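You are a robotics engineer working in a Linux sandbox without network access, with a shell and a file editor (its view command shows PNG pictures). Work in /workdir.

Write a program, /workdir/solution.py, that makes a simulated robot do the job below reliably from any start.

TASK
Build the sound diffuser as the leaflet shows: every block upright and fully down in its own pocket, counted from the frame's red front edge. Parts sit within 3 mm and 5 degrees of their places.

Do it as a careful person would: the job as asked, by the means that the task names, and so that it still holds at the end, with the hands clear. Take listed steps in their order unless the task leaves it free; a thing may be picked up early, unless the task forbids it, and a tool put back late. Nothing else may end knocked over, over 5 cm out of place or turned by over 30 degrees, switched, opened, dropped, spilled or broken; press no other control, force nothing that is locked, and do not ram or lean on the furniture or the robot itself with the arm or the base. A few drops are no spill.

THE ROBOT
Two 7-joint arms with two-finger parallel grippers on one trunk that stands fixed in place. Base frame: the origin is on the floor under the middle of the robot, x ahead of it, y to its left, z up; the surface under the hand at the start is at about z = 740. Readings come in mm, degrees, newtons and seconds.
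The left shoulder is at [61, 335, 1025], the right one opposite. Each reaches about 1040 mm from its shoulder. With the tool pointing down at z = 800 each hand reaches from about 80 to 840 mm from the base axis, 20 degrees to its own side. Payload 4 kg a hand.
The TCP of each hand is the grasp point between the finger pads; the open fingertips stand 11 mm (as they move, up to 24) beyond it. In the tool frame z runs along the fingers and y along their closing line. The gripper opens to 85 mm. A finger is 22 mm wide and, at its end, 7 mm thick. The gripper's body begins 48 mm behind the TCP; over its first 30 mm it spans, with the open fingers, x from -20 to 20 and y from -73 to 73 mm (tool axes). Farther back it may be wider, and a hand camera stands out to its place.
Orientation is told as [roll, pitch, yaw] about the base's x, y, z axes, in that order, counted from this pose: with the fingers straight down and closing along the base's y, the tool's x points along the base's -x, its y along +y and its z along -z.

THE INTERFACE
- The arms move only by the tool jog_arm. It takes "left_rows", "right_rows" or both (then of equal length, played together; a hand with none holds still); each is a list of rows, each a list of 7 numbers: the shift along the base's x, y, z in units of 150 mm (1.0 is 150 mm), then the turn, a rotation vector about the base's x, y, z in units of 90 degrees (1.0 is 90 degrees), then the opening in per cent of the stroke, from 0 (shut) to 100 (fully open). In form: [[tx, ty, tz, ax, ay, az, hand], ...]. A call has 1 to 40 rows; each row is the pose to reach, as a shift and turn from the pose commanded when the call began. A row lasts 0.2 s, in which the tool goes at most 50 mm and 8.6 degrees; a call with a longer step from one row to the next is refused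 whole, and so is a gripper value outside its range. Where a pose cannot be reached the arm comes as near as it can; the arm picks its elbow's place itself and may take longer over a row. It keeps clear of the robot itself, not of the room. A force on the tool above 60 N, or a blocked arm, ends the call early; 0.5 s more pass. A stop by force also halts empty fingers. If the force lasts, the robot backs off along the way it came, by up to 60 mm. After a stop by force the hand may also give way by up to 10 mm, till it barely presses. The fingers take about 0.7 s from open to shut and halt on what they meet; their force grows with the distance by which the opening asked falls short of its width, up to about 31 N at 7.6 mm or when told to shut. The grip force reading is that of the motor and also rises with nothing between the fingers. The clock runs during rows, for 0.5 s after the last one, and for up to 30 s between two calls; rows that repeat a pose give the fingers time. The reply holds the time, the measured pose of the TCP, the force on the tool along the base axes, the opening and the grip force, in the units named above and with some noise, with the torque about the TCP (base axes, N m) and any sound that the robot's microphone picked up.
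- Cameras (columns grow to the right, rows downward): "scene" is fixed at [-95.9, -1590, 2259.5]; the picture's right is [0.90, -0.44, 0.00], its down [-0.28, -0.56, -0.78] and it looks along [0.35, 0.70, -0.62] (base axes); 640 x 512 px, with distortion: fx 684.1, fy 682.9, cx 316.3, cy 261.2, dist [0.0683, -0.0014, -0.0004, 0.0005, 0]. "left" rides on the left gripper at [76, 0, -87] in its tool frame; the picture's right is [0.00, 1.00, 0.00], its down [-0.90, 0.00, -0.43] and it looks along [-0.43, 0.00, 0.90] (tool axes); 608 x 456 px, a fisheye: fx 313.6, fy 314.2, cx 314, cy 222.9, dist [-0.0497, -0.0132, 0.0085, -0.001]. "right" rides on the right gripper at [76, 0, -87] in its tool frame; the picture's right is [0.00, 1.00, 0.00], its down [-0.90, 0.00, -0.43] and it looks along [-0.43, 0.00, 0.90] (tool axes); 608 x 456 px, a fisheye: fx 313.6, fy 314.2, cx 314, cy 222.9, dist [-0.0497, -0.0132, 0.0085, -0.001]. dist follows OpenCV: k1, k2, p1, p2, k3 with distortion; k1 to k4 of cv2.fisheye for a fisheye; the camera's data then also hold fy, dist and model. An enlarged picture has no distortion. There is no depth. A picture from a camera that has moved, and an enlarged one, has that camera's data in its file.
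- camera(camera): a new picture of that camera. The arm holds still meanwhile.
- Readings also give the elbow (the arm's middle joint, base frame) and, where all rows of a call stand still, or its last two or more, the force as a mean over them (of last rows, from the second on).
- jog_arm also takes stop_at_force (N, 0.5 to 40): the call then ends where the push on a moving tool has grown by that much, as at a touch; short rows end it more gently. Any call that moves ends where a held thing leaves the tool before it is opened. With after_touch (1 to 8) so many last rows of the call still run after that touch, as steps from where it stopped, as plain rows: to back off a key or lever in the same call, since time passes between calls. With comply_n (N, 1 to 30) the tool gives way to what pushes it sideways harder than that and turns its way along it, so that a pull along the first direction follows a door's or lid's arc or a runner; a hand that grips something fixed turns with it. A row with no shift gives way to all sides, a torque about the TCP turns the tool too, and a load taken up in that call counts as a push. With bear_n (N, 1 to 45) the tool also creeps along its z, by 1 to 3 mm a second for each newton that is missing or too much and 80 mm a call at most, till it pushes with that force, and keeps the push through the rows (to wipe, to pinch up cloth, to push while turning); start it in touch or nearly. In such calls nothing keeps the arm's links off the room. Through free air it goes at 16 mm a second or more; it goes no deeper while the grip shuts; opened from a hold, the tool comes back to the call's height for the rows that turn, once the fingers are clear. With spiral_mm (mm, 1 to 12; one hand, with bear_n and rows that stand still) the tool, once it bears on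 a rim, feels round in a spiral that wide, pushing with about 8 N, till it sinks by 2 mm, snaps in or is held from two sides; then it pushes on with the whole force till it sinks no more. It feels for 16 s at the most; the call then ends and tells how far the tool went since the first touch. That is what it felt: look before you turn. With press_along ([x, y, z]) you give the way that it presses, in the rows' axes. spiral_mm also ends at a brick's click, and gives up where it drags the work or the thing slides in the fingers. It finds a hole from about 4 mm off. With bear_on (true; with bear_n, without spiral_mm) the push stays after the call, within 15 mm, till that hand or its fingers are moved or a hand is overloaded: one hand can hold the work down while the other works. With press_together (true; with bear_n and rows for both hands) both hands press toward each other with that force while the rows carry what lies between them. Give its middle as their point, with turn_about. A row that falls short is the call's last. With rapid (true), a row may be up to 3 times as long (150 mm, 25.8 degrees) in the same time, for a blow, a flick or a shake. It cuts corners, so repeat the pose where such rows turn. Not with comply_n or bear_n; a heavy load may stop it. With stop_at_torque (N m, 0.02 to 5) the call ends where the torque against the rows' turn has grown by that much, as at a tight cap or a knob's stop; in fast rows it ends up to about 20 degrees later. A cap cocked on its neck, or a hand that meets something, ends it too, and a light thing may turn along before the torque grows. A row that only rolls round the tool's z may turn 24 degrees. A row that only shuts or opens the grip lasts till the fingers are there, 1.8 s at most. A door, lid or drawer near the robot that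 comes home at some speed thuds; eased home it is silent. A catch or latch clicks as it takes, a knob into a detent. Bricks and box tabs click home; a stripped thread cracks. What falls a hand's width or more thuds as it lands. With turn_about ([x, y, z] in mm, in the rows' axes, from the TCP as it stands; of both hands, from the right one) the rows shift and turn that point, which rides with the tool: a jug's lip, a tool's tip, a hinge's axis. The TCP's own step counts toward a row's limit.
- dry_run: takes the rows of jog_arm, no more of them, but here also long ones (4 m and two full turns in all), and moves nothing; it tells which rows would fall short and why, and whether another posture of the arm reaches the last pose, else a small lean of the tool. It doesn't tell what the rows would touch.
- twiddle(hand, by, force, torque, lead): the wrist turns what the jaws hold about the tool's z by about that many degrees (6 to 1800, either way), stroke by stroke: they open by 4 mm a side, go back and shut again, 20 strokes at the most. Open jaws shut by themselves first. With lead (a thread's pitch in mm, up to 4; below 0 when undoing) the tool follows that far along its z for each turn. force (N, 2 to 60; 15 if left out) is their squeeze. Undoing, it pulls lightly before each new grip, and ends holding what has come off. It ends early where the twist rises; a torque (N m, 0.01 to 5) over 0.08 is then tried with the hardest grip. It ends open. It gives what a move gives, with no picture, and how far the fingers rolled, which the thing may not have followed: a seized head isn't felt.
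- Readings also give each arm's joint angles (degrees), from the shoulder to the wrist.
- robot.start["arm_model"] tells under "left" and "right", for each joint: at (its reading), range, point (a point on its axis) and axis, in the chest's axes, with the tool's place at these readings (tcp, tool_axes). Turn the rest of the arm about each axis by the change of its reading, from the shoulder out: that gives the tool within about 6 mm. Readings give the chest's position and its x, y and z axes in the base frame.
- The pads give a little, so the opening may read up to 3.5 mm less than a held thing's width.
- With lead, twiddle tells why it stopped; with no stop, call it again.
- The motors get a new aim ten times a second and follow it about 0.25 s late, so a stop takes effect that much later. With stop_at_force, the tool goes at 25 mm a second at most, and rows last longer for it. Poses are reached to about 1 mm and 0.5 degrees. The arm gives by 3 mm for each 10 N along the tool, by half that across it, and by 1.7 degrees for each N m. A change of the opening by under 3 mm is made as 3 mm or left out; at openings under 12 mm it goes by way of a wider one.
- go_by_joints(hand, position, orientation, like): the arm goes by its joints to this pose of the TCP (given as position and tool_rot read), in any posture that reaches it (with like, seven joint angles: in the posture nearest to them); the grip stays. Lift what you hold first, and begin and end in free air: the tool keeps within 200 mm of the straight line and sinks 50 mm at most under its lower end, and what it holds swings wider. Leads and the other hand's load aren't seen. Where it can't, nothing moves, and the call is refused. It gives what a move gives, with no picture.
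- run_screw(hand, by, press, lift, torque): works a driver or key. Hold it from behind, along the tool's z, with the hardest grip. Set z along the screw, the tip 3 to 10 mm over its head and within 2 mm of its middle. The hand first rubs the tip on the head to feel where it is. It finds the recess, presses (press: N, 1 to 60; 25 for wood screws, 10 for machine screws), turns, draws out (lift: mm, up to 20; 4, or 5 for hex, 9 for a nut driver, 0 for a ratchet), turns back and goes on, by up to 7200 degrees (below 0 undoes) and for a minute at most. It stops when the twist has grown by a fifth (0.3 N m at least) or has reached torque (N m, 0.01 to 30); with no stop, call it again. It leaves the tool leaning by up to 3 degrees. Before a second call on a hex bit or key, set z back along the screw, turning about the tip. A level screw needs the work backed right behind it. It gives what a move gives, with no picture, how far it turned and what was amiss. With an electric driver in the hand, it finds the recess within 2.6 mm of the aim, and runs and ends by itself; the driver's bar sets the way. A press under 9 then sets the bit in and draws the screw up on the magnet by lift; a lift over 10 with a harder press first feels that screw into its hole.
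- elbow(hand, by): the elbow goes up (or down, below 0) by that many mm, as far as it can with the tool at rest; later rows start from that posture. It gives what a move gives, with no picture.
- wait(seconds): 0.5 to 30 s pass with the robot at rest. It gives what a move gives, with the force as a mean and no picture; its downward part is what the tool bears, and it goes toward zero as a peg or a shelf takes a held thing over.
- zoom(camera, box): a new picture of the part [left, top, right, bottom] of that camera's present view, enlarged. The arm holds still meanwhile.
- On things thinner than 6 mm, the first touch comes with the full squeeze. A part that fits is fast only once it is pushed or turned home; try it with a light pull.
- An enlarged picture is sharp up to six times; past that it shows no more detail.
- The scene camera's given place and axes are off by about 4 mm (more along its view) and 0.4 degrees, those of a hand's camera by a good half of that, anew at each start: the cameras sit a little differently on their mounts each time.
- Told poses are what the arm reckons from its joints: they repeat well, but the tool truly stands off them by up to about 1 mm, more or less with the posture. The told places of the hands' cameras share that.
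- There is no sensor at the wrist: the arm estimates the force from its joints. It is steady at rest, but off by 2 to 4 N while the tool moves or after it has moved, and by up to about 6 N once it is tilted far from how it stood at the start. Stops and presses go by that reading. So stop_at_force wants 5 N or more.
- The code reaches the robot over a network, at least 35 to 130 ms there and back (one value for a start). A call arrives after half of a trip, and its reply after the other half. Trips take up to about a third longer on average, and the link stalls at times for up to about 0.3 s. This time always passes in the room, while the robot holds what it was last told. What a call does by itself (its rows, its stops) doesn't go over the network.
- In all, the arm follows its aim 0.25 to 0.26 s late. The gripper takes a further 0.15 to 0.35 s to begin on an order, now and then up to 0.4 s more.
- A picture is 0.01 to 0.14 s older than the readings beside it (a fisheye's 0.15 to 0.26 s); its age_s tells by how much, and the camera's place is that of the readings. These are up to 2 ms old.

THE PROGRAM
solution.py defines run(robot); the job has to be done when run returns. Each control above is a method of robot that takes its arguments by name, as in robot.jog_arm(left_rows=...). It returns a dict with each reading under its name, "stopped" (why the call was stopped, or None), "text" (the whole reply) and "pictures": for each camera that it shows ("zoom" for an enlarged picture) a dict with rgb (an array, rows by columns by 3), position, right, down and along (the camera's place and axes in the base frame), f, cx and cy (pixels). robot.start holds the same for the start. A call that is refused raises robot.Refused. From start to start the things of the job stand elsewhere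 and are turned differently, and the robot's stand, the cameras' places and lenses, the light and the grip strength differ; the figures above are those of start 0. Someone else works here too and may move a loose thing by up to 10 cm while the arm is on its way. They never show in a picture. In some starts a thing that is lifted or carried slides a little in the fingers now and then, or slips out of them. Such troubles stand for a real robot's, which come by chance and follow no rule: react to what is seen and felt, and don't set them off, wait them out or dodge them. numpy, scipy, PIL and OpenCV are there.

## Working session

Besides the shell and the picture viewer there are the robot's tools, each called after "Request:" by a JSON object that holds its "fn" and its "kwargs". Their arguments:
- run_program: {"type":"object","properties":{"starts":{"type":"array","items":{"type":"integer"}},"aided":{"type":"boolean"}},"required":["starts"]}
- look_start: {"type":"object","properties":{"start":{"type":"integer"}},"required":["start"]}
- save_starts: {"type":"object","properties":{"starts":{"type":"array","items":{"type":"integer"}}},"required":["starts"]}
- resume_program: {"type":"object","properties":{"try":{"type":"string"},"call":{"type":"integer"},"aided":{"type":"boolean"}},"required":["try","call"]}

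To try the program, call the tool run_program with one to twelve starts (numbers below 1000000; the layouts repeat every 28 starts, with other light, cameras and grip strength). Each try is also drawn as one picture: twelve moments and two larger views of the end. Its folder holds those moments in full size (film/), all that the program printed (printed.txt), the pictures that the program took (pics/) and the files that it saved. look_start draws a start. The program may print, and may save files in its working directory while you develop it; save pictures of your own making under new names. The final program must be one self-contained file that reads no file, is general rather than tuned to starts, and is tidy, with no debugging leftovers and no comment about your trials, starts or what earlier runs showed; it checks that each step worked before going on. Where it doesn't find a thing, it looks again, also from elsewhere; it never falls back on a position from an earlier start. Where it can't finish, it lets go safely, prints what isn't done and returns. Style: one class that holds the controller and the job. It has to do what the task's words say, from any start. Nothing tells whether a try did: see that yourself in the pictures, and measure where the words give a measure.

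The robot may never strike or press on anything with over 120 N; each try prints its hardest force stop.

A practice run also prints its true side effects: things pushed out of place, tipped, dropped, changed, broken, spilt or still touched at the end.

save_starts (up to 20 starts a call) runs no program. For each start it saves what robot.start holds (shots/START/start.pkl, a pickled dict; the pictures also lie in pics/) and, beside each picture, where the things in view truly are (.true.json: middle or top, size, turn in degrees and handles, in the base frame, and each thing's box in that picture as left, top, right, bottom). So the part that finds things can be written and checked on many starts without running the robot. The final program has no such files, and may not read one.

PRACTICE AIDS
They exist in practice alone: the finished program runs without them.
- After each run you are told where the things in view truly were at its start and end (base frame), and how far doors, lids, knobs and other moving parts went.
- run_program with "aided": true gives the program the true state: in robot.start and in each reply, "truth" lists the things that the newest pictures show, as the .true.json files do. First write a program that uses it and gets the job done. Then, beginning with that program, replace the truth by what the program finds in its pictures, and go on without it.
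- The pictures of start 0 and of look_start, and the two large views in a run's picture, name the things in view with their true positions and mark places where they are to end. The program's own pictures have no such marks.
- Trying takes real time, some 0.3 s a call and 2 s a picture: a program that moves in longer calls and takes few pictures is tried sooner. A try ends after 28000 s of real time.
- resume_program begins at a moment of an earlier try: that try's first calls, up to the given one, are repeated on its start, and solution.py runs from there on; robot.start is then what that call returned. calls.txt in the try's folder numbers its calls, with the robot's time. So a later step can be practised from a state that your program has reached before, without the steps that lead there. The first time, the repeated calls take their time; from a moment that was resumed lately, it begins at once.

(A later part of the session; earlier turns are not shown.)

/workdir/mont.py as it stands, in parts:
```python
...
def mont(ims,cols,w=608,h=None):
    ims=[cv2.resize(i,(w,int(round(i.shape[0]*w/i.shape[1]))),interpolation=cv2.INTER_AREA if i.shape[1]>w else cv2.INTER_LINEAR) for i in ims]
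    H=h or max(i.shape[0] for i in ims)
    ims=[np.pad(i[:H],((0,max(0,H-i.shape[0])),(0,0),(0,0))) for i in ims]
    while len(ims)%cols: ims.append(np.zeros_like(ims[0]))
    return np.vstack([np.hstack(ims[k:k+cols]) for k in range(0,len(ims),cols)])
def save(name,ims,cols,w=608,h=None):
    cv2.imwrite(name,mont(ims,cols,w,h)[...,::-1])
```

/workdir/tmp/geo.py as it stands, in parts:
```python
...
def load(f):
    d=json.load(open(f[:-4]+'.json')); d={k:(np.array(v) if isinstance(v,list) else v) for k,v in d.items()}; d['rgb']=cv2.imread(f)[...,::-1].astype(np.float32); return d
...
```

```bash
cd /workdir && cat probe_lib.py && cat solution.py && cat tmp/t1.py && cat tmp/t3.py && cat mont.py && ls runs shots
```

```text
import numpy as np, pickle, time, json
from scipy.spatial.transform import Rotation as Rot
R0=np.diag([-1.,1,-1])
def attitude(h,t):
    h,t=np.radians([h,t])
    z=np.array([np.sin(t)*np.cos(h),np.sin(t)*np.sin(h),-np.cos(t)])
    x=np.array([np.cos(t)*np.cos(h),np.cos(t)*np.sin(h),np.sin(t)])
    return np.column_stack([x,np.cross(z,x),z])
class P:
    def __init__(s,robot):
        s.robot=robot; s.r=robot.start; s.log=[]; s.open={'left':100,'right':100}
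    def pose(s,h):
        return np.array(s.r[h+'_position']), Rot.from_euler('xyz',s.r[h+'_tool_rot'],degrees=True).as_matrix()@R0
    def rows(s,h,p,R,op,step=40,extra=1):
        p0,Ra=s.pose(h)
        rv=Rot.from_matrix(R@Ra.T).as_rotvec(degrees=True)
        d=np.array(p,float)-p0
        n=int(max(1,np.ceil(np.linalg.norm(d)/step),np.ceil(np.linalg.norm(rv)/7.5)))
        rows=[[*(d*k/n/150),*(rv*k/n/90),op] for k in range(1,n+1)]
        return [[float(v) for v in r] for r in rows+[rows[-1]]*extra]
    def move(s,h,p,R,op=None,step=40,extra=1,**kw):
        if op is not None: s.open[h]=op
        s.r=s.robot.jog_arm(**{h+'_rows':s.rows(h,p,R,s.open[h],step,extra)},**kw)
        q,Q=s.pose(h)
        print(h,'->',np.round(p,1),'err',np.round(q-p,1),np.round(Rot.from_matrix(Q@R.T).as_rotvec(degrees=True),2),s.r['stopped'],s.r[h+'_joint angles'],s.r[h+'_ft_force'],s.r[h+'_opening'],s.r['clock'])
    def turn_round(s,h):
        j7=s.r[h+'_joint angles'][6]
        ax=np.array(s.robot.start['arm_model'][h]['axis'][6])
        sign=-np.sign(j7)*np.sign(ax[2])
        rows=[[0,0,0,0,0,float(sign*k*2/9),100] for k in range(1,10)]
        s.r=s.robot.jog_arm(**{h+'_rows':rows})
        print(s.r['text'])
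    def shot(s,tag,cam,box=None):
        r=s.robot.zoom(camera=cam,box=box) if box is not None else s.robot.camera(camera=cam)
        pic=r['pictures']['zoom' if box is not None else cam]
        s.log.append(dict(tag=tag,cam=cam,pic=pic,truth=r.get('truth'),pose={h:s.pose(h) for h in('left','right')},opening={h:s.r[h+'_opening'] for h in('left','right')}))
        return pic
    def save(s):
        pickle.dump(s.log,open('log.pkl','wb'))
def project(pic,X):
    d=np.atleast_2d(X)-pic['position']
    c=np.stack([d@pic['right'],d@pic['down'],d@pic['along']],-1)
    if pic.get('model')=='fisheye':
        r=np.hypot(c[:,0],c[:,1]); th=np.arctan2(r,c[:,2]); k=pic['dist']
        s=th*(1+k[0]*th**2+k[1]*th**4+k[2]*th**6+k[3]*th**8)/np.maximum(r,1e-9)
    else: s=1/c[:,2]
    return np.stack([pic['cx']+pic['f']*c[:,0]*s,pic['cy']+pic.get('fy',pic['f'])*c[:,1]*s],-1)
def box_of(pic,X,pad=5):
    u=project(pic,X); H,W=pic['rgb'].shape[:2]
    a=np.maximum(u.min(0)-pad,0); b=np.minimum(u.max(0)+pad,[W,H])
    return [int(a[0]),int(a[1]),int(b[0]),int(b[1])]
import numpy as np, pickle, time, json
from scipy.spatial.transform import Rotation as Rot
R0=np.diag([-1.,1,-1])
def attitude(h,t):
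    h,t=np.radians([h,t])
    z=np.array([np.sin(t)*np.cos(h),np.sin(t)*np.sin(h),-np.cos(t)])
    x=np.array([np.cos(t)*np.cos(h),np.cos(t)*np.sin(h),np.sin(t)])
    return np.column_stack([x,np.cross(z,x),z])
class P:
    def __init__(s,robot):
        s.robot=robot; s.r=robot.start; s.log=[]; s.open={'left':100,'right':100}
    def pose(s,h):
        return np.array(s.r[h+'_position']), Rot.from_euler('xyz',s.r[h+'_tool_rot'],degrees=True).as_matrix()@R0
    def rows(s,h,p,R,op,step=40,extra=1):
        p0,Ra=s.pose(h)
        rv=Rot.from_matrix(R@Ra.T).as_rotvec(degrees=True)
        d=np.array(p,float)-p0
        n=int(max(1,np.ceil(np.linalg.norm(d)/step),np.ceil(np.linalg.norm(rv)/7.5)))
        rows=[[*(d*k/n/150),*(rv*k/n/90),op] for k in range(1,n+1)]
        return [[float(v) for v in r] for r in rows+[rows[-1]]*extra]
    def move(s,h,p,R,op=None,step=40,extra=1,**kw):
        if op is not None: s.open[h]=op
        s.r=s.robot.jog_arm(**{h+'_rows':s.rows(h,p,R,s.open[h],step,extra)},**kw)
        q,Q=s.pose(h)
        print(h,'->',np.round(p,1),'err',np.round(q-p,1),np.round(Rot.from_matrix(Q@R.T).as_rotvec(degrees=True),2),s.r['stopped'],s.r[h+'_joint angles'],s.r[h+'_ft_force'],s.r[h+'_opening'],s.r['clock'])
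    def turn_round(s,h):
        j7=s.r[h+'_joint angles'][6]
        ax=np.array(s.robot.start['arm_model'][h]['axis'][6])
        sign=-np.sign(j7)*np.sign(ax[2])
        rows=[[0,0,0,0,0,float(sign*k*2/9),100] for k in range(1,10)]
        s.r=s.robot.jog_arm(**{h+'_rows':rows})
        print(s.r['text'])
    def shot(s,tag,cam,box=None):
        r=s.robot.zoom(camera=cam,box=box) if box is not None else s.robot.camera(camera=cam)
        pic=r['pictures']['zoom' if box is not None else cam]
        s.log.append(dict(tag=tag,cam=cam,pic=pic,truth=r.get('truth'),pose={h:s.pose(h) for h in('left','right')},opening={h:s.r[h+'_opening'] for h in('left','right')}))
        return pic
    def save(s):
        pickle.dump(s.log,open('log.pkl','wb'))
def project(pic,X):
    d=np.atleast_2d(X)-pic['position']
    c=np.stack([d@pic['right'],d@pic['down'],d@pic['along']],-1)
    if pic.get('model')=='fisheye':
        r=np.hypot(c[:,0],c[:,1]); th=np.arctan2(r,c[:,2]); k=pic['dist']
        s=th*(1+k[0]*th**2+k[1]*th**4+k[2]*th**6+k[3]*th**8)/np.maximum(r,1e-9)
    else: s=1/c[:,2]
    return np.stack([pic['cx']+pic['f']*c[:,0]*s,pic['cy']+pic.get('fy',pic['f'])*c[:,1]*s],-1)
def box_of(pic,X,pad=5):
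    u=project(pic,X); H,W=pic['rgb'].shape[:2]
    a=np.maximum(u.min(0)-pad,0); b=np.minimum(u.max(0)+pad,[W,H])
    return [int(a[0]),int(a[1]),int(b[0]),int(b[1])]
def run(robot):
    s=P(robot)
    T=robot.start['truth']
    fr=[t for t in T if 'frame' in t['name']][0]
    c=np.array(fr['centre']); F=Rot.from_euler('z',-93.7,degrees=True).as_matrix()
    g=np.array([543.5,32.8,755])
    for h,sg in(('left',1),('right',-1)):
        s.move(h,[450,sg*420,1030],s.pose(h)[1])
    h='right'
    s.turn_round(h)
    s.move(h,[500,-330,950],attitude(0,25))
    p0,Ra=s.pose(h)
    for ax in (0,2,5):
      for k in range(10):
        row=[0,0,0,0,0,0,100]; row[ax]=0.3/150 if ax<3 else 0.15/90
        s.r=robot.jog_arm(right_rows=[row,row])
        p,R=s.pose(h); print('#',ax,k,np.round(p-p0,1),np.round(Rot.from_matrix(R@Ra.T).as_rotvec(degrees=True),1))
    b=[t for t in T if t['centre'][:2]==[596,-293]][0]
    t=25;H=78
    hd=(b['yaw']+45)%90-45; hf=-3.7
    def tcp(xy,top,hd):
        R=attitude(hd,t); d=18-10*np.sin(np.radians(t))
        return np.array([xy[0],xy[1],top-d])+np.array([np.cos(np.radians(hd)),np.sin(np.radians(hd)),0])*d/2*np.tan(np.radians(t))-22*R[:,2],R
    p,R=tcp(b['centre'],740+H,hd)
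    s.move(h,[p[0],p[1],920],R,op=70)
    s.move(h,p,R,step=15)
    s.move(h,p,R,op=0,extra=3)
    s.move(h,[p[0],p[1],870+H],R)
    def frame():
        r=robot.zoom(camera='right',box=[204,30,424,250])
        return [(x['centre'],x['yaw'],x['tilt']) for x in r['truth'] if 'frame' in x['name'] or x['centre'][2]>785]
    for mode in('stop20','comply','spiral'):
      for off in((0,0),(1.7,0),(0,1.7),(-1.7,-1.7),(3,0)):
        q=g+F@[46,23,0]+[*off,0]
        p,R=tcp(q,758+H,hf)
        if mode=='stop20' and off==(0,0): s.move(h,[p[0],p[1],870+H],R)
        s.move(h,p+[0,0,17],R,step=15)
        e0=s.pose(h)[0]-p; t0=s.r['clock']
        if mode=='stop20': s.move(h,p+[0,0,-4],R,step=2,stop_at_force=18,extra=0)
        if mode=='comply': s.move(h,p+[0,0,-1],R,step=2,comply_n=4,extra=0)
        if mode=='spiral': s.r=robot.jog_arm(right_rows=[[0,0,0,0,0,0,0]]*3,bear_n=12,spiral_mm=4,press_along=[0,0,-1])
        st=s.r['stopped']; tx=[l for l in s.r['text'].split('\n') if not l.startswith(('left','right_','chest','clock','right joints'))]
        s.r=robot.wait(seconds=0.5); print('#',mode,off,np.round(e0,1),'->',np.round(s.pose(h)[0]-p,1),s.r[h+'_ft_force'],round(s.r['clock']-t0,1),str(tx)[:230])
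        s.move(h,s.pose(h)[0]+[0,0,20],R,step=10)
        print('#     ',frame())
    s.save()
import sys; sys.path.insert(0,'.')
exec(open('src/a_geometry.py').read()+open('src/b_vision.py').read())
import pickle,json,mont,time
PAL={'cream':(255,255,150),'orange':(255,120,0),'teal':(0,220,200),'brown':(150,0,200),'red':(255,0,0),'table':(40,60,140)}
def paint(v):
    o=sum(v.colours[k][...,None]*np.array(c) for k,c in PAL.items())+np.maximum(v.colours['wood']-v.colours['cream'],0)[...,None]*np.array([90,130,30])
    return np.clip(o,0,255).astype(np.uint8)
if __name__=='__main__':
    ims=[]
    for i,c in((1,'left'),(4,'right'),(6,'left'),(7,'right'),(9,'left'),(12,'right')):
        d=pickle.load(open(f'shots/{i}/start.pkl','rb')); v=make_view(d['pictures'][c]); ims+=[d['pictures'][c]['rgb'],paint(v)]
    mont.save('tmp/a.png',ims,4,470)
import sys; sys.path.insert(0,'.')
exec(open('tmp/t1.py').read().split("if __name__")[0])
np.set_printoptions(suppress=True,precision=2,linewidth=200)
def V(l,st):
    h=l['cam']; tool=pose(*l['pose'][h])
    return make_view(l['pic'],white_balance(st['pictures'][h]),[carried(b,tool) for b in finger_boxes(l['opening'][h])])
for n in(1,3):
    L=pickle.load(open(f'runs/003_start{n}/log.pkl','rb')); st=pickle.load(open(f'shots/{n}/start.pkl','rb'))
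    T={}
    for l in L:
        for t in l['truth']: T[tuple(t['centre'])]=t
    t0=time.time()
    sv=[V(l,st) for l in L if l['tag']=='survey']
    fr=find_frame(sv,(280,950,-450,450),{}); print('frame',fr.centre-7*fr.axes[:,1],bearing(fr.axes[:,0]),fr.support,fr.visible,time.time()-t0)
    views=[]
    for h in('left','right'):
        vs=[V(l,st) for l in L if l['tag']=='framez' and l['cam']==h]
        m=fit_mount(fr,vs); print(h,m.centre,Rotation.from_matrix(m.axes).as_rotvec(degrees=True))
        for tag in('framez','frame'):
          for v in [V(l,st) for l in L if l['tag']==tag and l['cam']==h]:
            v.camera=carried(m,v.told); f=fit_frame(fr,{},[v],[],spread=(9,9,2,.3,.3,3))
            if tag=='framez': print('  ',f.centre,np.round(turn_between(np.eye(3),f.axes)[2],2),f.axes[:2,2]*57.3,round(f.support,2),f.visible,f.errors)
        for l in L:
            if l['cam']==h and l['tag'] in('survey','leaf'): v=V(l,st); v.camera=carried(m,v.told); views.append(v)
            if l['cam']==h and l['tag']=='leafz':
                r=read_plan(V(l,st)); print(r and (round(r.sureness,2),[''.join(r.plan[c,w][0] for c in range(5)) for w in (3,2,1,0)]))
    t0=time.time()
    B=find_blocks(views,(280,950,-750,750),HEIGHTS,frame_boxes(fr),lying=True); print(len(B),time.time()-t0)
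    for b in B:
        t=min(T.values(),key=lambda t:np.linalg.norm(t['centre']-b.centre))
        print(b.kind[0],np.round(b.centre-t['centre'],1),round((bearing(b.axes[:,0])-t['yaw']+45)%90-45,1),round(tilt_of(b)),round(b.support,2),b.visible,end=' | ')
    print()
import cv2, numpy as np
def mont(ims,cols,w=608,h=None):
    ims=[cv2.resize(i,(w,int(round(i.shape[0]*w/i.shape[1]))),interpolation=cv2.INTER_AREA if i.shape[1]>w else cv2.INTER_LINEAR) for i in ims]
    H=h or max(i.shape[0] for i in ims)
    ims=[np.pad(i[:H],((0,max(0,H-i.shape[0])),(0,0),(0,0))) for i in ims]
    while len(ims)%cols: ims.append(np.zeros_like(ims[0]))
    return np.vstack([np.hstack(ims[k:k+cols]) for k in range(0,len(ims),cols)])
def save(name,ims,cols,w=608,h=None):
    cv2.imwrite(name,mont(ims,cols,w,h)[...,::-1])
runs:
002_start3
003_start1
003_start3
004_start2
005_start2
006_start2

shots:
0
1
10
11
12
13
2
3
4
5
6
7
8
9
```

View /workdir/start0/pics/000_scene.png

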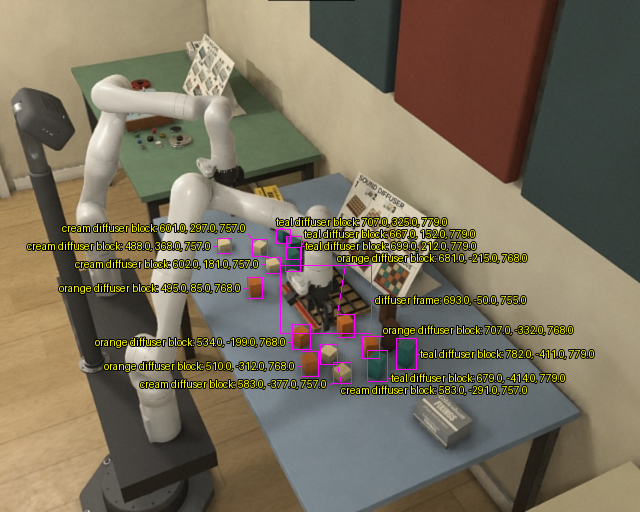

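```bash
cd /workdir && ls runs/005_start2 runs/005_start2/pics | head -30; cat runs/006_start2/printed.txt | grep '#' | tail -32 | cut -c1-330; python3 -c "
import pickle
d=pickle.load(open('shots/0/start.pkl','rb'))
print(d.keys()); print(d['arm_model']); print(d['text'][:1500])
print({k:(v if k!='rgb' else v.shape) for k,v in d['pictures']['left'].items()})
"
```

```text
runs/005_start2:
calls.txt
film
film.png
log.pkl
pics
printed.txt
solution.py

runs/005_start2/pics:
000_left.json
000_left.png
000_right.json
000_right.png
000_scene.json
000_scene.png
018_right.json
018_right.png
019_zoom.json
019_zoom.png
023_zoom.json
023_zoom.png
028_right.json
028_right.png
029_zoom.json
029_zoom.png
032_right.json
032_right.png
033_zoom.json
033_zoom.png
# 5 8 [ 2.6 -0.1  2.9] [-0.   0.   1.1]
# 5 9 [ 2.6 -0.2  3. ] [-0.  -0.   1.5]
# stop20 (0, 0) [-0.  -0.4 16.9] -> [ 0.3 -0.5  1.5] [-4.4, -0.6, 9.4] 3.9 []
#      [([536.0, 33.0, 755.0], -94.0, 0), ([562.0, -15.0, 812.0], -94.0, 1)]
# stop20 (1.7, 0) [ 0.9  0.3 17.5] -> [-0.4  0.3  1.6] [-4.8, -0.6, 11.5] 3.9 []
#      [([536.0, 33.0, 755.0], -94.0, 0), ([564.0, -15.0, 811.0], -93.0, 1)]
# stop20 (0, 1.7) [-0.1  0.2 16.4] -> [ 0.2 -0.3  1.5] [-2.8, -4.2, 10.3] 3.9 []
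#      [([536.0, 34.0, 755.0], -94.0, 0), ([563.0, -12.0, 812.0], -94.0, 1)]
# stop20 (-1.7, -1.7) [-0.  -0.2 17.5] -> [ 0.2  0.1 11.5] [-1.0, 1.7, 0.0] 3.7 ["stopped in row 10 (right hand): the force on the tool changed by as much as was asked; the commanded pose now lies on the row's line, as far along as the tool got"]
#      [([536.0, 34.0, 755.0], -94.0, 0), ([560.0, -18.0, 828.0], -95.0, 3)]
# stop20 (3, 0) [-0.4 -0.3 16.2] -> [ 0.3 -1.3 11.8] [-0.8, 1.4, 0.5] 3.7 ["stopped in row 10 (right hand): the force on the tool changed by as much as was asked; the commanded pose now lies on the row's line, as far along as the tool got"]
#      [([536.0, 34.0, 755.0], -94.0, 0), ([564.0, -17.0, 828.0], -94.0, 3)]
# comply (0, 0) [-0.2  0.6 17.5] -> [-0.2  2.5  9.6] [-6.6, 0.9, 17.8] 3.7 []
#      [([536.0, 34.0, 755.0], -94.0, 0), ([561.0, -17.0, 817.0], -95.0, 3)]
# comply (1.7, 0) [-0.   0.2 16.3] -> [0.3 1.8 9.2] [-4.9, 0.9, 17.2] 3.5 []
#      [([536.0, 34.0, 755.0], -94.0, 0), ([564.0, -16.0, 817.0], -94.0, 3)]
# comply (0, 1.7) [-0.6  0.6 16.7] -> [-0.   0.4 -0.6] [-0.4, 1.9, 1.5] 3.5 []
#      [([536.0, 34.0, 755.0], -94.0, 0), ([563.0, -14.0, 818.0], -94.0, 2)]
# comply (-1.7, -1.7) [-0.   0.4 16.8] -> [ 0.1  1.2 -0.7] [0.3, 3.0, 0.9] 3.5 []
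#      [([535.0, 32.0, 755.0], -94.0, 0), ([561.0, -17.0, 817.0], -94.0, 2)]
# comply (3, 0) [ 0.8 -0.  17.3] -> [-0.   0.5  9.6] [-4.6, -1.8, 18.3] 3.7 []
#      [([535.0, 32.0, 755.0], -94.0, 0), ([565.0, -14.0, 818.0], -94.0, 1)]
# spiral (0, 0) [-0.3  0.1 16.9] -> [ 0.6 -0.9 -1.9] [-2.1, 0.3, 1.1] 4.2 ['the right tool went since the first touch: [0.4, -0.5, -9.7]', 'stopped in row 3 (right hand): it sank and bears again, or is held from two sides; the commanded pose is now the measured one']
#      [([536.0, 32.0, 755.0], -94.0, 0), ([563.0, -15.0, 817.0], -94.0, 0)]
# spiral (1.7, 0) [ 0.3 -0.5 16.6] -> [-0.7 -0.9 -2. ] [-0.9, 1.0, 0.2] 4.4 ['the right tool went since the first touch: [-0.5, -0.6, -9.9]', 'stopped in row 3 (right hand): it sank and bears again, or is held from two sides; the commanded pose is now the measured one']
#      [([536.0, 32.0, 755.0], -94.0, 0), ([563.0, -15.0, 817.0], -94.0, 0)]
# spiral (0, 1.7) [-0.   0.6 17.2] -> [-0.9 -2.7 -2.6] [-2.1, -0.5, 1.1] 6.9 ['the right tool went since the first touch: [-1.6, -2.5, -12.5]', 'stopped in row 3 (right hand): it sank and bears again, or is held from two sides; the commanded pose is now the measured one']
#      [([535.0, 32.0, 755.0], -94.0, 0), ([560.0, -15.0, 817.0], -94.0, 1)]
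# spiral (-1.7, -1.7) [ 0.2 -0.3 17.2] -> [ 4.4 -1.6 -5.1] [0.2, 7.2, 5.4] 19.5 ['the right tool went since the first touch: [3.6, -1.8, -2.5]']
#      [([534.0, 27.0, 755.0], -94.0, 0), ([561.0, -23.0, 814.0], -94.0, 3)]
# spiral (3, 0) [ 0.1  0.8 16.5] -> [4.9 1.  5.4] [-1.4, 4.5, 8.2] 18.9 ['the right tool went since the first touch: [4.0, 0.4, -1.3]']
#      [([534.0, 27.0, 755.0], -94.0, 0), ([567.0, -18.0, 825.0], -94.0, 4)]
dict_keys(['stopped', 'text', 'clock', 'left_position', 'left_tool_rot', 'left_ft_force', 'left_ft_torque', 'left_opening', 'left_grip_force', 'left_joint angles', 'left_elbow', 'right_position', 'right_tool_rot', 'right_ft_force', 'right_ft_torque', 'right_opening', 'right_grip_force', 'right_joint angles', 'right_elbow', 'chest position', 'chest axes', 'pictures', 'arm_model'])
{'left': {'at': [7.66, 19.34, -29.95, 77.66, 9.56, 85.51, 143.11], 'range': [[-175.0, 175.0], [-126.0, 126.0], [-175.0, 175.0], [2.0, 145.0], [-175.0, 175.0], [-117.0, 117.0], [-175.0, 175.0]], 'point': [[60.0, 330.0, -128.4], [60.7, 335.3, 0.0], [130.6, 332.4, 198.5], [195.9, 318.0, 398.1], [358.3, 188.0, 382.8], [442.6, 124.4, 374.4], [442.4, 124.3, 207.0]], 'axis': [[0.0, 0.0, -1.0], [0.1333, 0.9911, 0.0], [0.3282, -0.0442, 0.9436], [0.5825, 0.7959, -0.1653], [0.7966, -0.5993, -0.0786], [0.6012, 0.7991, 0.0002], [-0.0001, 0.0003, -1.0]], 'slides': [False, False, False, False, False, False, False], 'tcp': [442.4, 124.3, 64.9], 'tool_axes': [[-1.0, 0.0012, 0.0001], [0.0012, 1.0, 0.0003], [-0.0001, 0.0003, -1.0]]}, 'right': {'at': [34.03, 31.17, 58.49, 90.23, -27.3, 73.98, -151.59], 'range': [[-175.0, 175.0], [-126.0, 126.0], [-175.0, 175.0], [2.0, 145.0], [-175.0, 175.0], [-117.0, 117.0], [-175.0, 175.0]], 'point': [[60.0, -330.0, -128.4], [63.0, -334.5, 0.0], [156.8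, -278.8, 180.0], [249.1, -212.5, 357.2], [427.4, -302.4, 297.3], [517.1, -350.7, 268.2], [517.4, -350.8, 100.8]], 'axis': [[0.0, 0.0, 1.0], [-0.5597, 0.8287, 0.0], [-0.429, -0.2897, -0.8556], [0.312, 0.8414, -0.4413], [-0.846, 0.4574, 0.274], [0.4755, 0.8797, -0.0003], [-0.0017, 0.0013, 1.0]], 'slides': [False, False, False, False, False, False, False], 'tcp': [517.7, -351.0, -41.3], 'tool_axes': [[-1.0, -0.0002, -0.0017], [-0.0002, 1.0, -0.0013], [0.0017, -0.0013, -1.0]]}}
clock: 0.0
left_position: [442.6, 124.3, 1089.6]
left_tool_rot: [0.0, 0.0, -0.1]
left_ft_force: [0.0, 0.0, 0.0]
left_ft_torque: [0.0, 0.0, 0.0]
left_opening: 85.2
left_grip_force: 0.0
left_joint angles: [7.7, 19.3, -30.0, 77.7, 9.6, 85.5, 143.1]
left_elbow: [196.1, 318.1, 1423.2]
right_position: [517.7, -351.3, 983.6]
right_tool_rot: [-0.1, -0.1, 0.0]
right_ft_force: [0.0, 0.0, 0.0]
right_ft_torque: [0.0, 0.0, 0.0]
right_opening: 85.2
right_grip_force: 0.1
right_joint angles: [34.0, 31.2, 58.5, 90.2, -27.3, 74.0, -151.6]
right_elbow: [248.9, -212.9, 1382.0]
chest position: [-0.0, 0.0, 1024.8]
chest axes: [[1.0, -0.0002, 0.0], [0.0002, 1.0, 0.0], [0.0, 0.0, 1.0]]
{'position': array([ 366.8,  124.6, 1176.8]), 'right': array([ 2.1e-03,  1.0e+00, -6.0e-04]), 'down': array([ 0.9026, -0.0017,  0.4304]), 'along': array([ 0.4304, -0.0014, -0.9026]), 'f': 313.6, 'cx': 314.0, 'cy': 222.9, 'fy': 314.2, 'dist': array([-0.0497, -0.0132,  0.0085, -0.001 ]), 'model': 'fisheye', 'age_s': 0.213, 'rgb': (456, 608, 3)}
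```

```bash
cd /workdir && python3 -c "
import pickle,mont
L=pickle.load(open('runs/005_start2/log.pkl','rb'))
print([l['tag'] for l in L][:20], len(L))
mont.save('tmp/a.png',[l['pic']['rgb'] for l in L[36:45]],3,500)
L=pickle.load(open('runs/003_start1/log.pkl','rb'))
print([(l['tag'],l['cam']) for l in L])
mont.save('tmp/b.png',[l['pic']['rgb'] for l in L if l['tag'] in ('survey','leaf','leafz')][:12],4,400)
"
```

```text
['pre', 'prez', 'grip', 'hover', 'hoverz', 'low', 'lowz', 'down', 'after', 'pre', 'prez', 'grip', 'hover', 'hoverz', 'low', 'lowz', 'down', 'after', 'pre', 'prez'] 72
[('survey', 'left'), ('survey', 'right'), ('scene', 'scene'), ('leaf', 'left'), ('leafz', 'left'), ('frame', 'left'), ('framez', 'left'), ('frame', 'left'), ('framez', 'left'), ('frame', 'left'), ('framez', 'left'), ('frame', 'left'), ('framez', 'left'), ('grip', 'scene'), ('leaf', 'right'), ('leafz', 'right'), ('frame', 'right'), ('framez', 'right'), ('frame', 'right'), ('framez', 'right'), ('frame', 'right'), ('framez', 'right'), ('frame', 'right'), ('framez', 'right'), ('grip', 'scene')]
```

View /workdir/tmp/a.png

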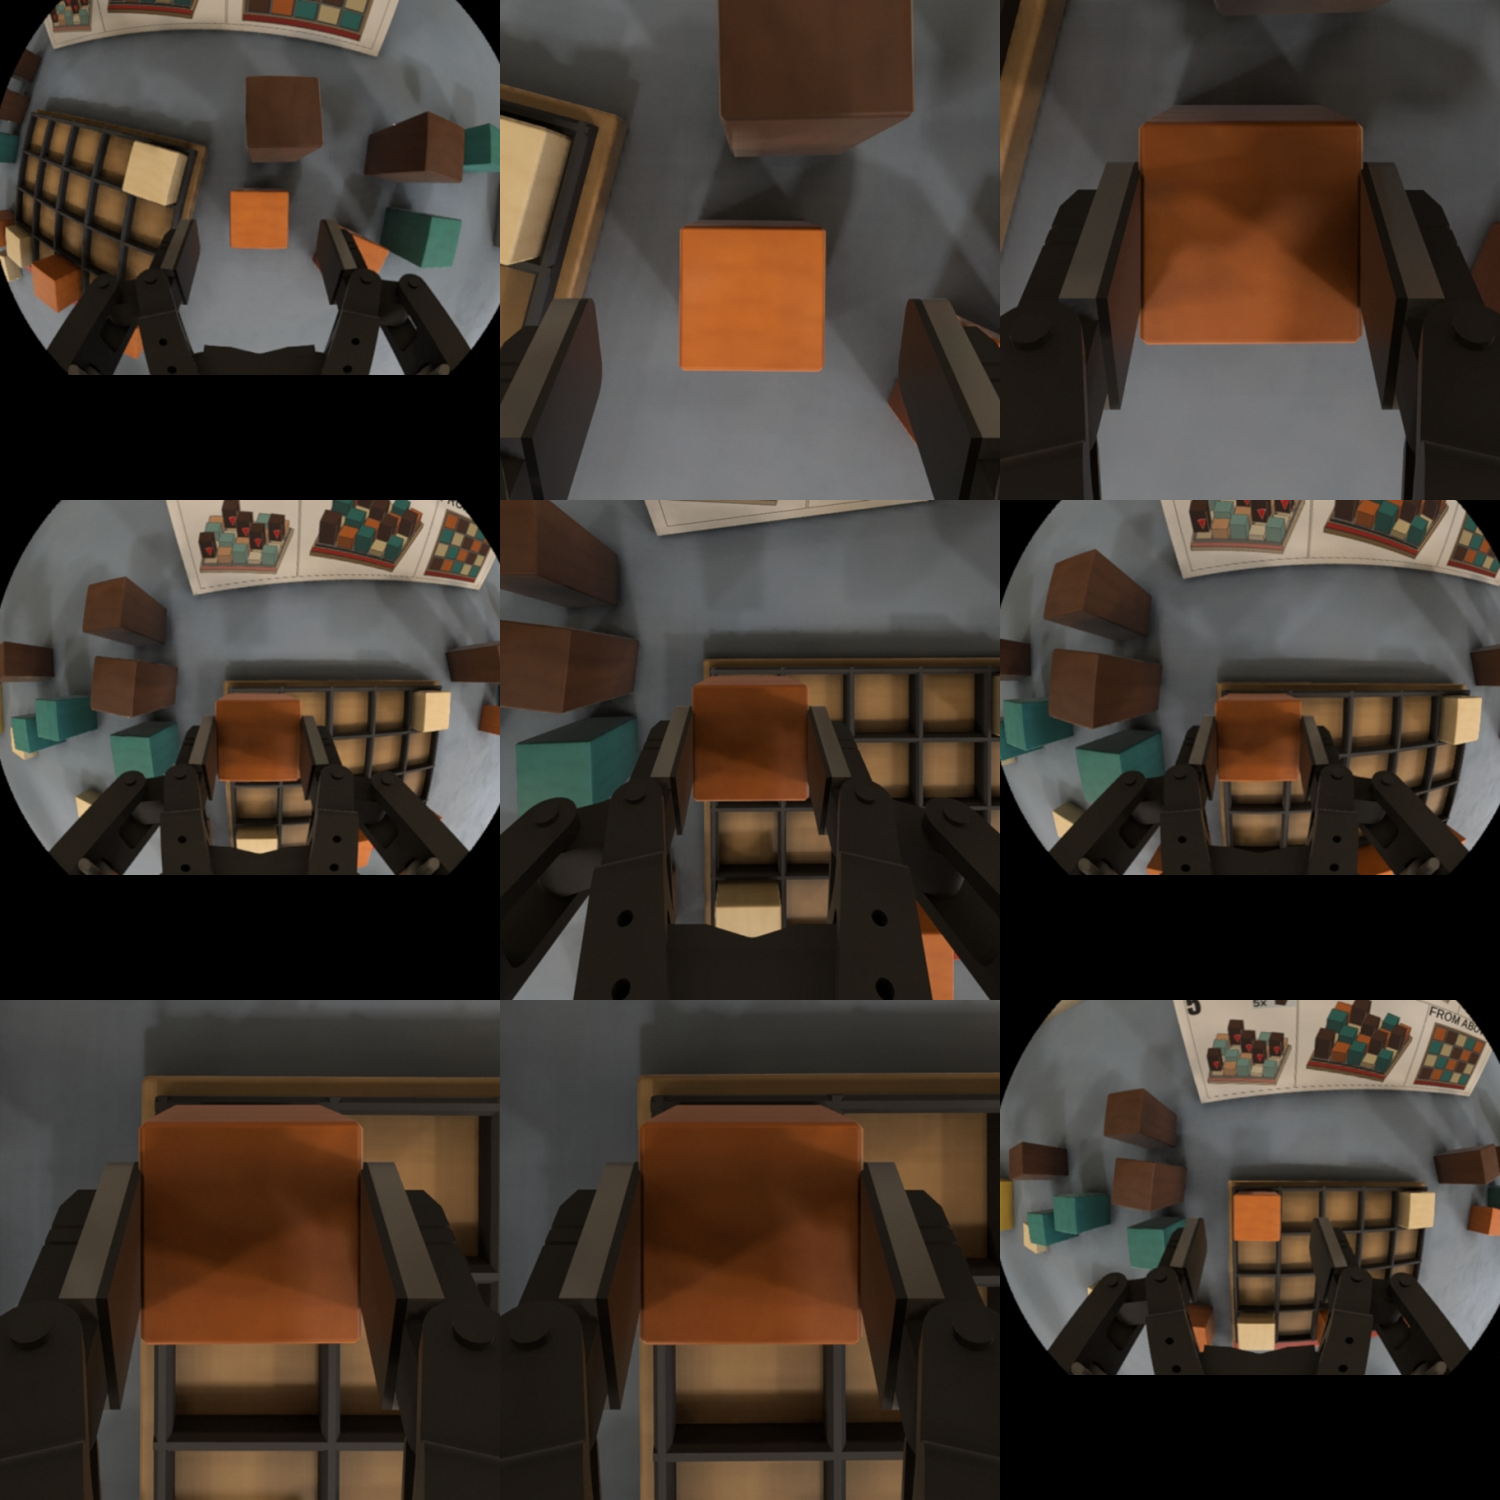

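View /workdir/tmp/b.png

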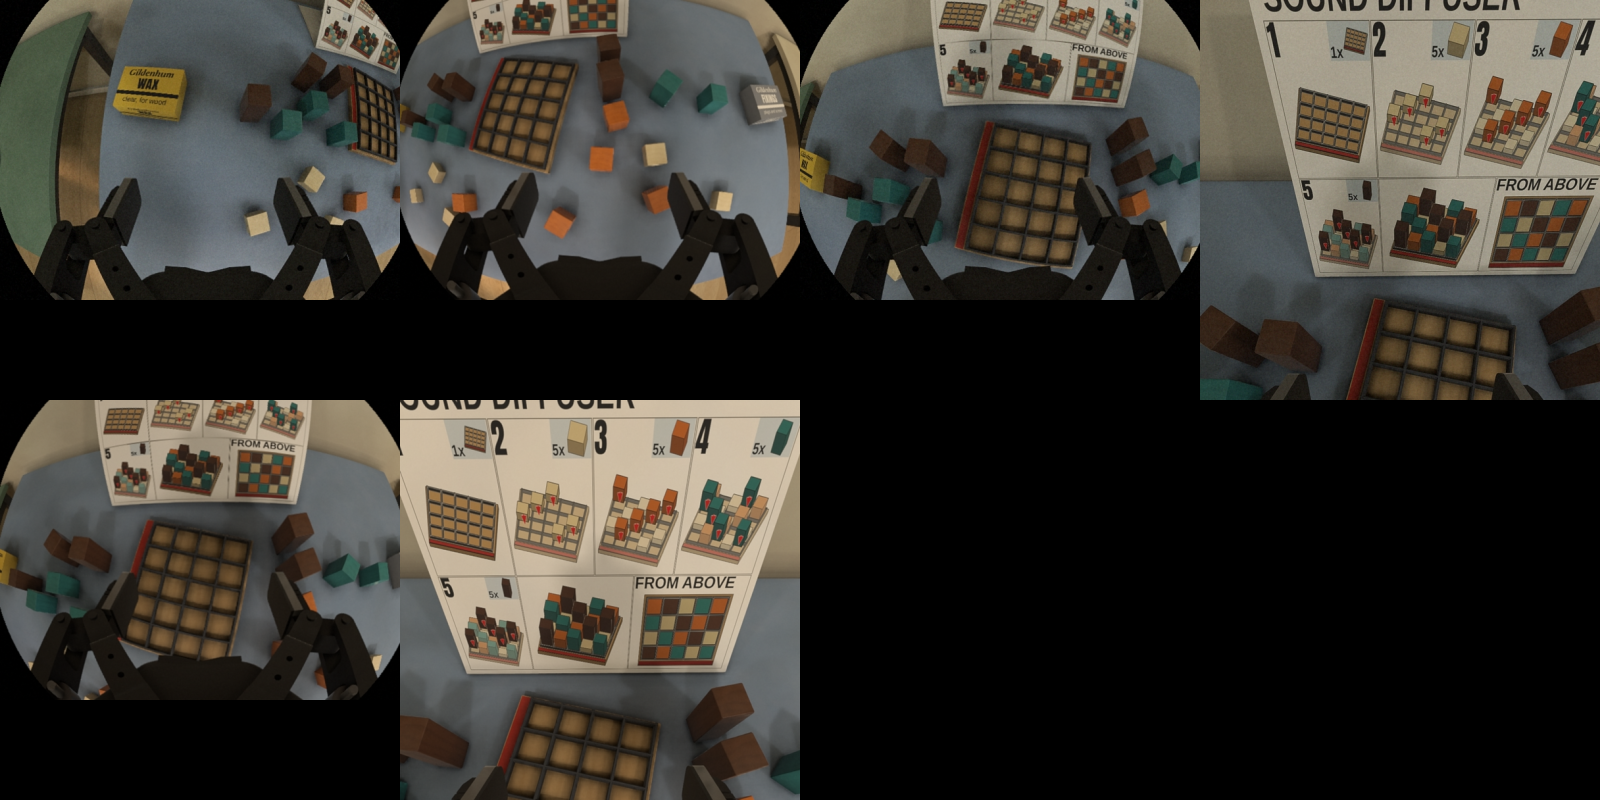

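```bash
cd /workdir && python3 -c "
import pickle,numpy as np
np.set_printoptions(suppress=True,precision=3)
L=pickle.load(open('runs/005_start2/log.pkl','rb'))
for l in L[36:45]:
    p=l['pic']; R=l['pose']['right'][1]
    print(l['tag'],p['along']@R,p['right']@R,(p['position']-l['pose']['right'][0])@R,p['f'],p['cx'],p['cy'],p['rgb'].shape)
"; head -30 runs/005_start2/calls.txt | cut -c1-200; cat runs/005_start2/pics/019_zoom.json; grep -n "dry\|fall short" -A3 runs/00[23]*/printed.txt | head -30 | cut -c1-400
python3 - <<'E'
import json,glob
for i in range(14):
    T={}
    for f in glob.glob(f'/workdir/shots/{i}/pics/*.true.json'):
        d=json.load(open(f))
        for t in (d if isinstance(d,list) else d.get('things',[])): 
            if 'block' not in t['name']: T[t['name']]=(t.get('centre'),t.get('size'))
    print(i,T)
E
```

```text
pre [-0.43  -0.003  0.903] [-0.001  1.     0.002] [ 76.258   0.646 -86.915] 313.6 314.0 222.9 (456, 608, 3)
prez [-0.43  -0.003  0.903] [-0.001  1.     0.003] [ 76.258   0.646 -86.915] 767.1 303.8 252.3 (608, 608, 3)
grip [-0.43  -0.001  0.903] [-0.001  1.     0.001] [ 76.42    0.314 -87.076] 804.3 303.8 94.3 (608, 608, 3)
hover [-0.43  -0.002  0.903] [0.001 1.    0.002] [ 76.303  -0.041 -87.24 ] 313.6 314.0 222.9 (456, 608, 3)
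hoverz [-0.43  -0.002  0.903] [0.001 1.    0.002] [ 76.29   -0.133 -87.467] 419.3 303.8 196.8 (608, 608, 3)
low [-0.43  -0.001  0.903] [-0.001  1.     0.001] [ 76.184   0.058 -86.654] 313.6 314.0 222.9 (456, 608, 3)
lowz [-0.43  -0.001  0.903] [-0.001  1.     0.001] [ 76.184   0.058 -86.654] 804.3 303.8 94.3 (608, 608, 3)
down [-0.43  -0.002  0.903] [-0.     1.     0.003] [ 76.24    0.049 -87.049] 804.3 303.8 94.3 (608, 608, 3)
after [-0.43  -0.002  0.903] [0.    1.    0.002] [ 76.216   0.003 -86.825] 313.6 314.0 222.9 (456, 608, 3)
1 2.3 s jog_arm
2 4.3 s jog_arm
3 7.5 s jog_arm
4 9.3 s jog_arm
5 10.9 s jog_arm
6 13.3 s jog_arm
7 14.4 s wait
8 16.0 s jog_arm
9 17.0 s jog_arm
10 18.0 s jog_arm
11 19.0 s jog_arm
12 20.0 s jog_arm
13 22.2 s jog_arm
14 23.6 s jog_arm
15 23.7 s camera
16 23.8 s zoom
17 25.4 s jog_arm
18 27.3 s jog_arm
19 27.4 s zoom
20 29.0 s jog_arm
21 32.5 s jog_arm
22 33.5 s jog_arm
23 33.6 s camera
24 33.7 s zoom
25 35.4 s jog_arm
26 36.4 s jog_arm
27 36.4 s camera
28 36.5 s zoom
29 39.9 s jog_arm
30 41.0 s wait
{"position": [449.9, -406.9, 947.4], "right": [-0.7094, -0.7048, -0.0018], "down": [-0.7048, 0.7094, 0.0095], "along": [-0.0054, 0.008, -1.0], "f": 767.1, "cx": 303.8, "cy": 252.3, "age_s": 0.176}runs/002_start3/printed.txt:31:{'stopped': None, 'text': 'left hand would fall short: row 2, 3, 4 (row 2: joint 4 at its end (1 is at the shoulder); short by 22.0 mm and 0.0 degrees; no clear posture reaches the last pose from here)', 'left hand would fall short': 'row 2, 3, 4 (row 2: joint 4 at its end (1 is at the shoulder); short by 22.0 mm and 0.0 degrees; no clear posture reaches the last pos
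0 {'diffuser frame': ([693.0, -50.0, 755.0], [246.0, 214.0, 30.0])}
1 {'diffuser frame': ([725.0, -142.0, 755.0], [246.0, 214.0, 30.0])}
2 {'diffuser frame': ([537.0, 33.0, 755.0], [246.0, 214.0, 30.0])}
3 {'diffuser frame': ([499.0, -156.0, 755.0], [246.0, 214.0, 30.0])}
4 {'diffuser frame': ([647.0, 47.0, 755.0], [246.0, 214.0, 30.0])}
5 {'diffuser frame': ([728.0, 5.0, 755.0], [246.0, 214.0, 30.0])}
6 {'diffuser frame': ([699.0, -107.0, 755.0], [246.0, 214.0, 30.0])}
7 {'diffuser frame': ([616.0, -56.0, 755.0], [246.0, 214.0, 30.0])}
8 {'diffuser frame': ([668.0, -99.0, 755.0], [246.0, 214.0, 30.0])}
9 {'diffuser frame': ([648.0, 43.0, 755.0], [246.0, 214.0, 30.0])}
10 {'diffuser frame': ([667.0, -75.0, 755.0], [246.0, 214.0, 30.0])}
11 {'diffuser frame': ([643.0, -9.0, 755.0], [246.0, 214.0, 30.0])}
12 {'diffuser frame': ([687.0, -167.0, 755.0], [246.0, 214.0, 30.0])}
13 {'diffuser frame': ([587.0, -65.0, 755.0], [246.0, 214.0, 30.0])}
```

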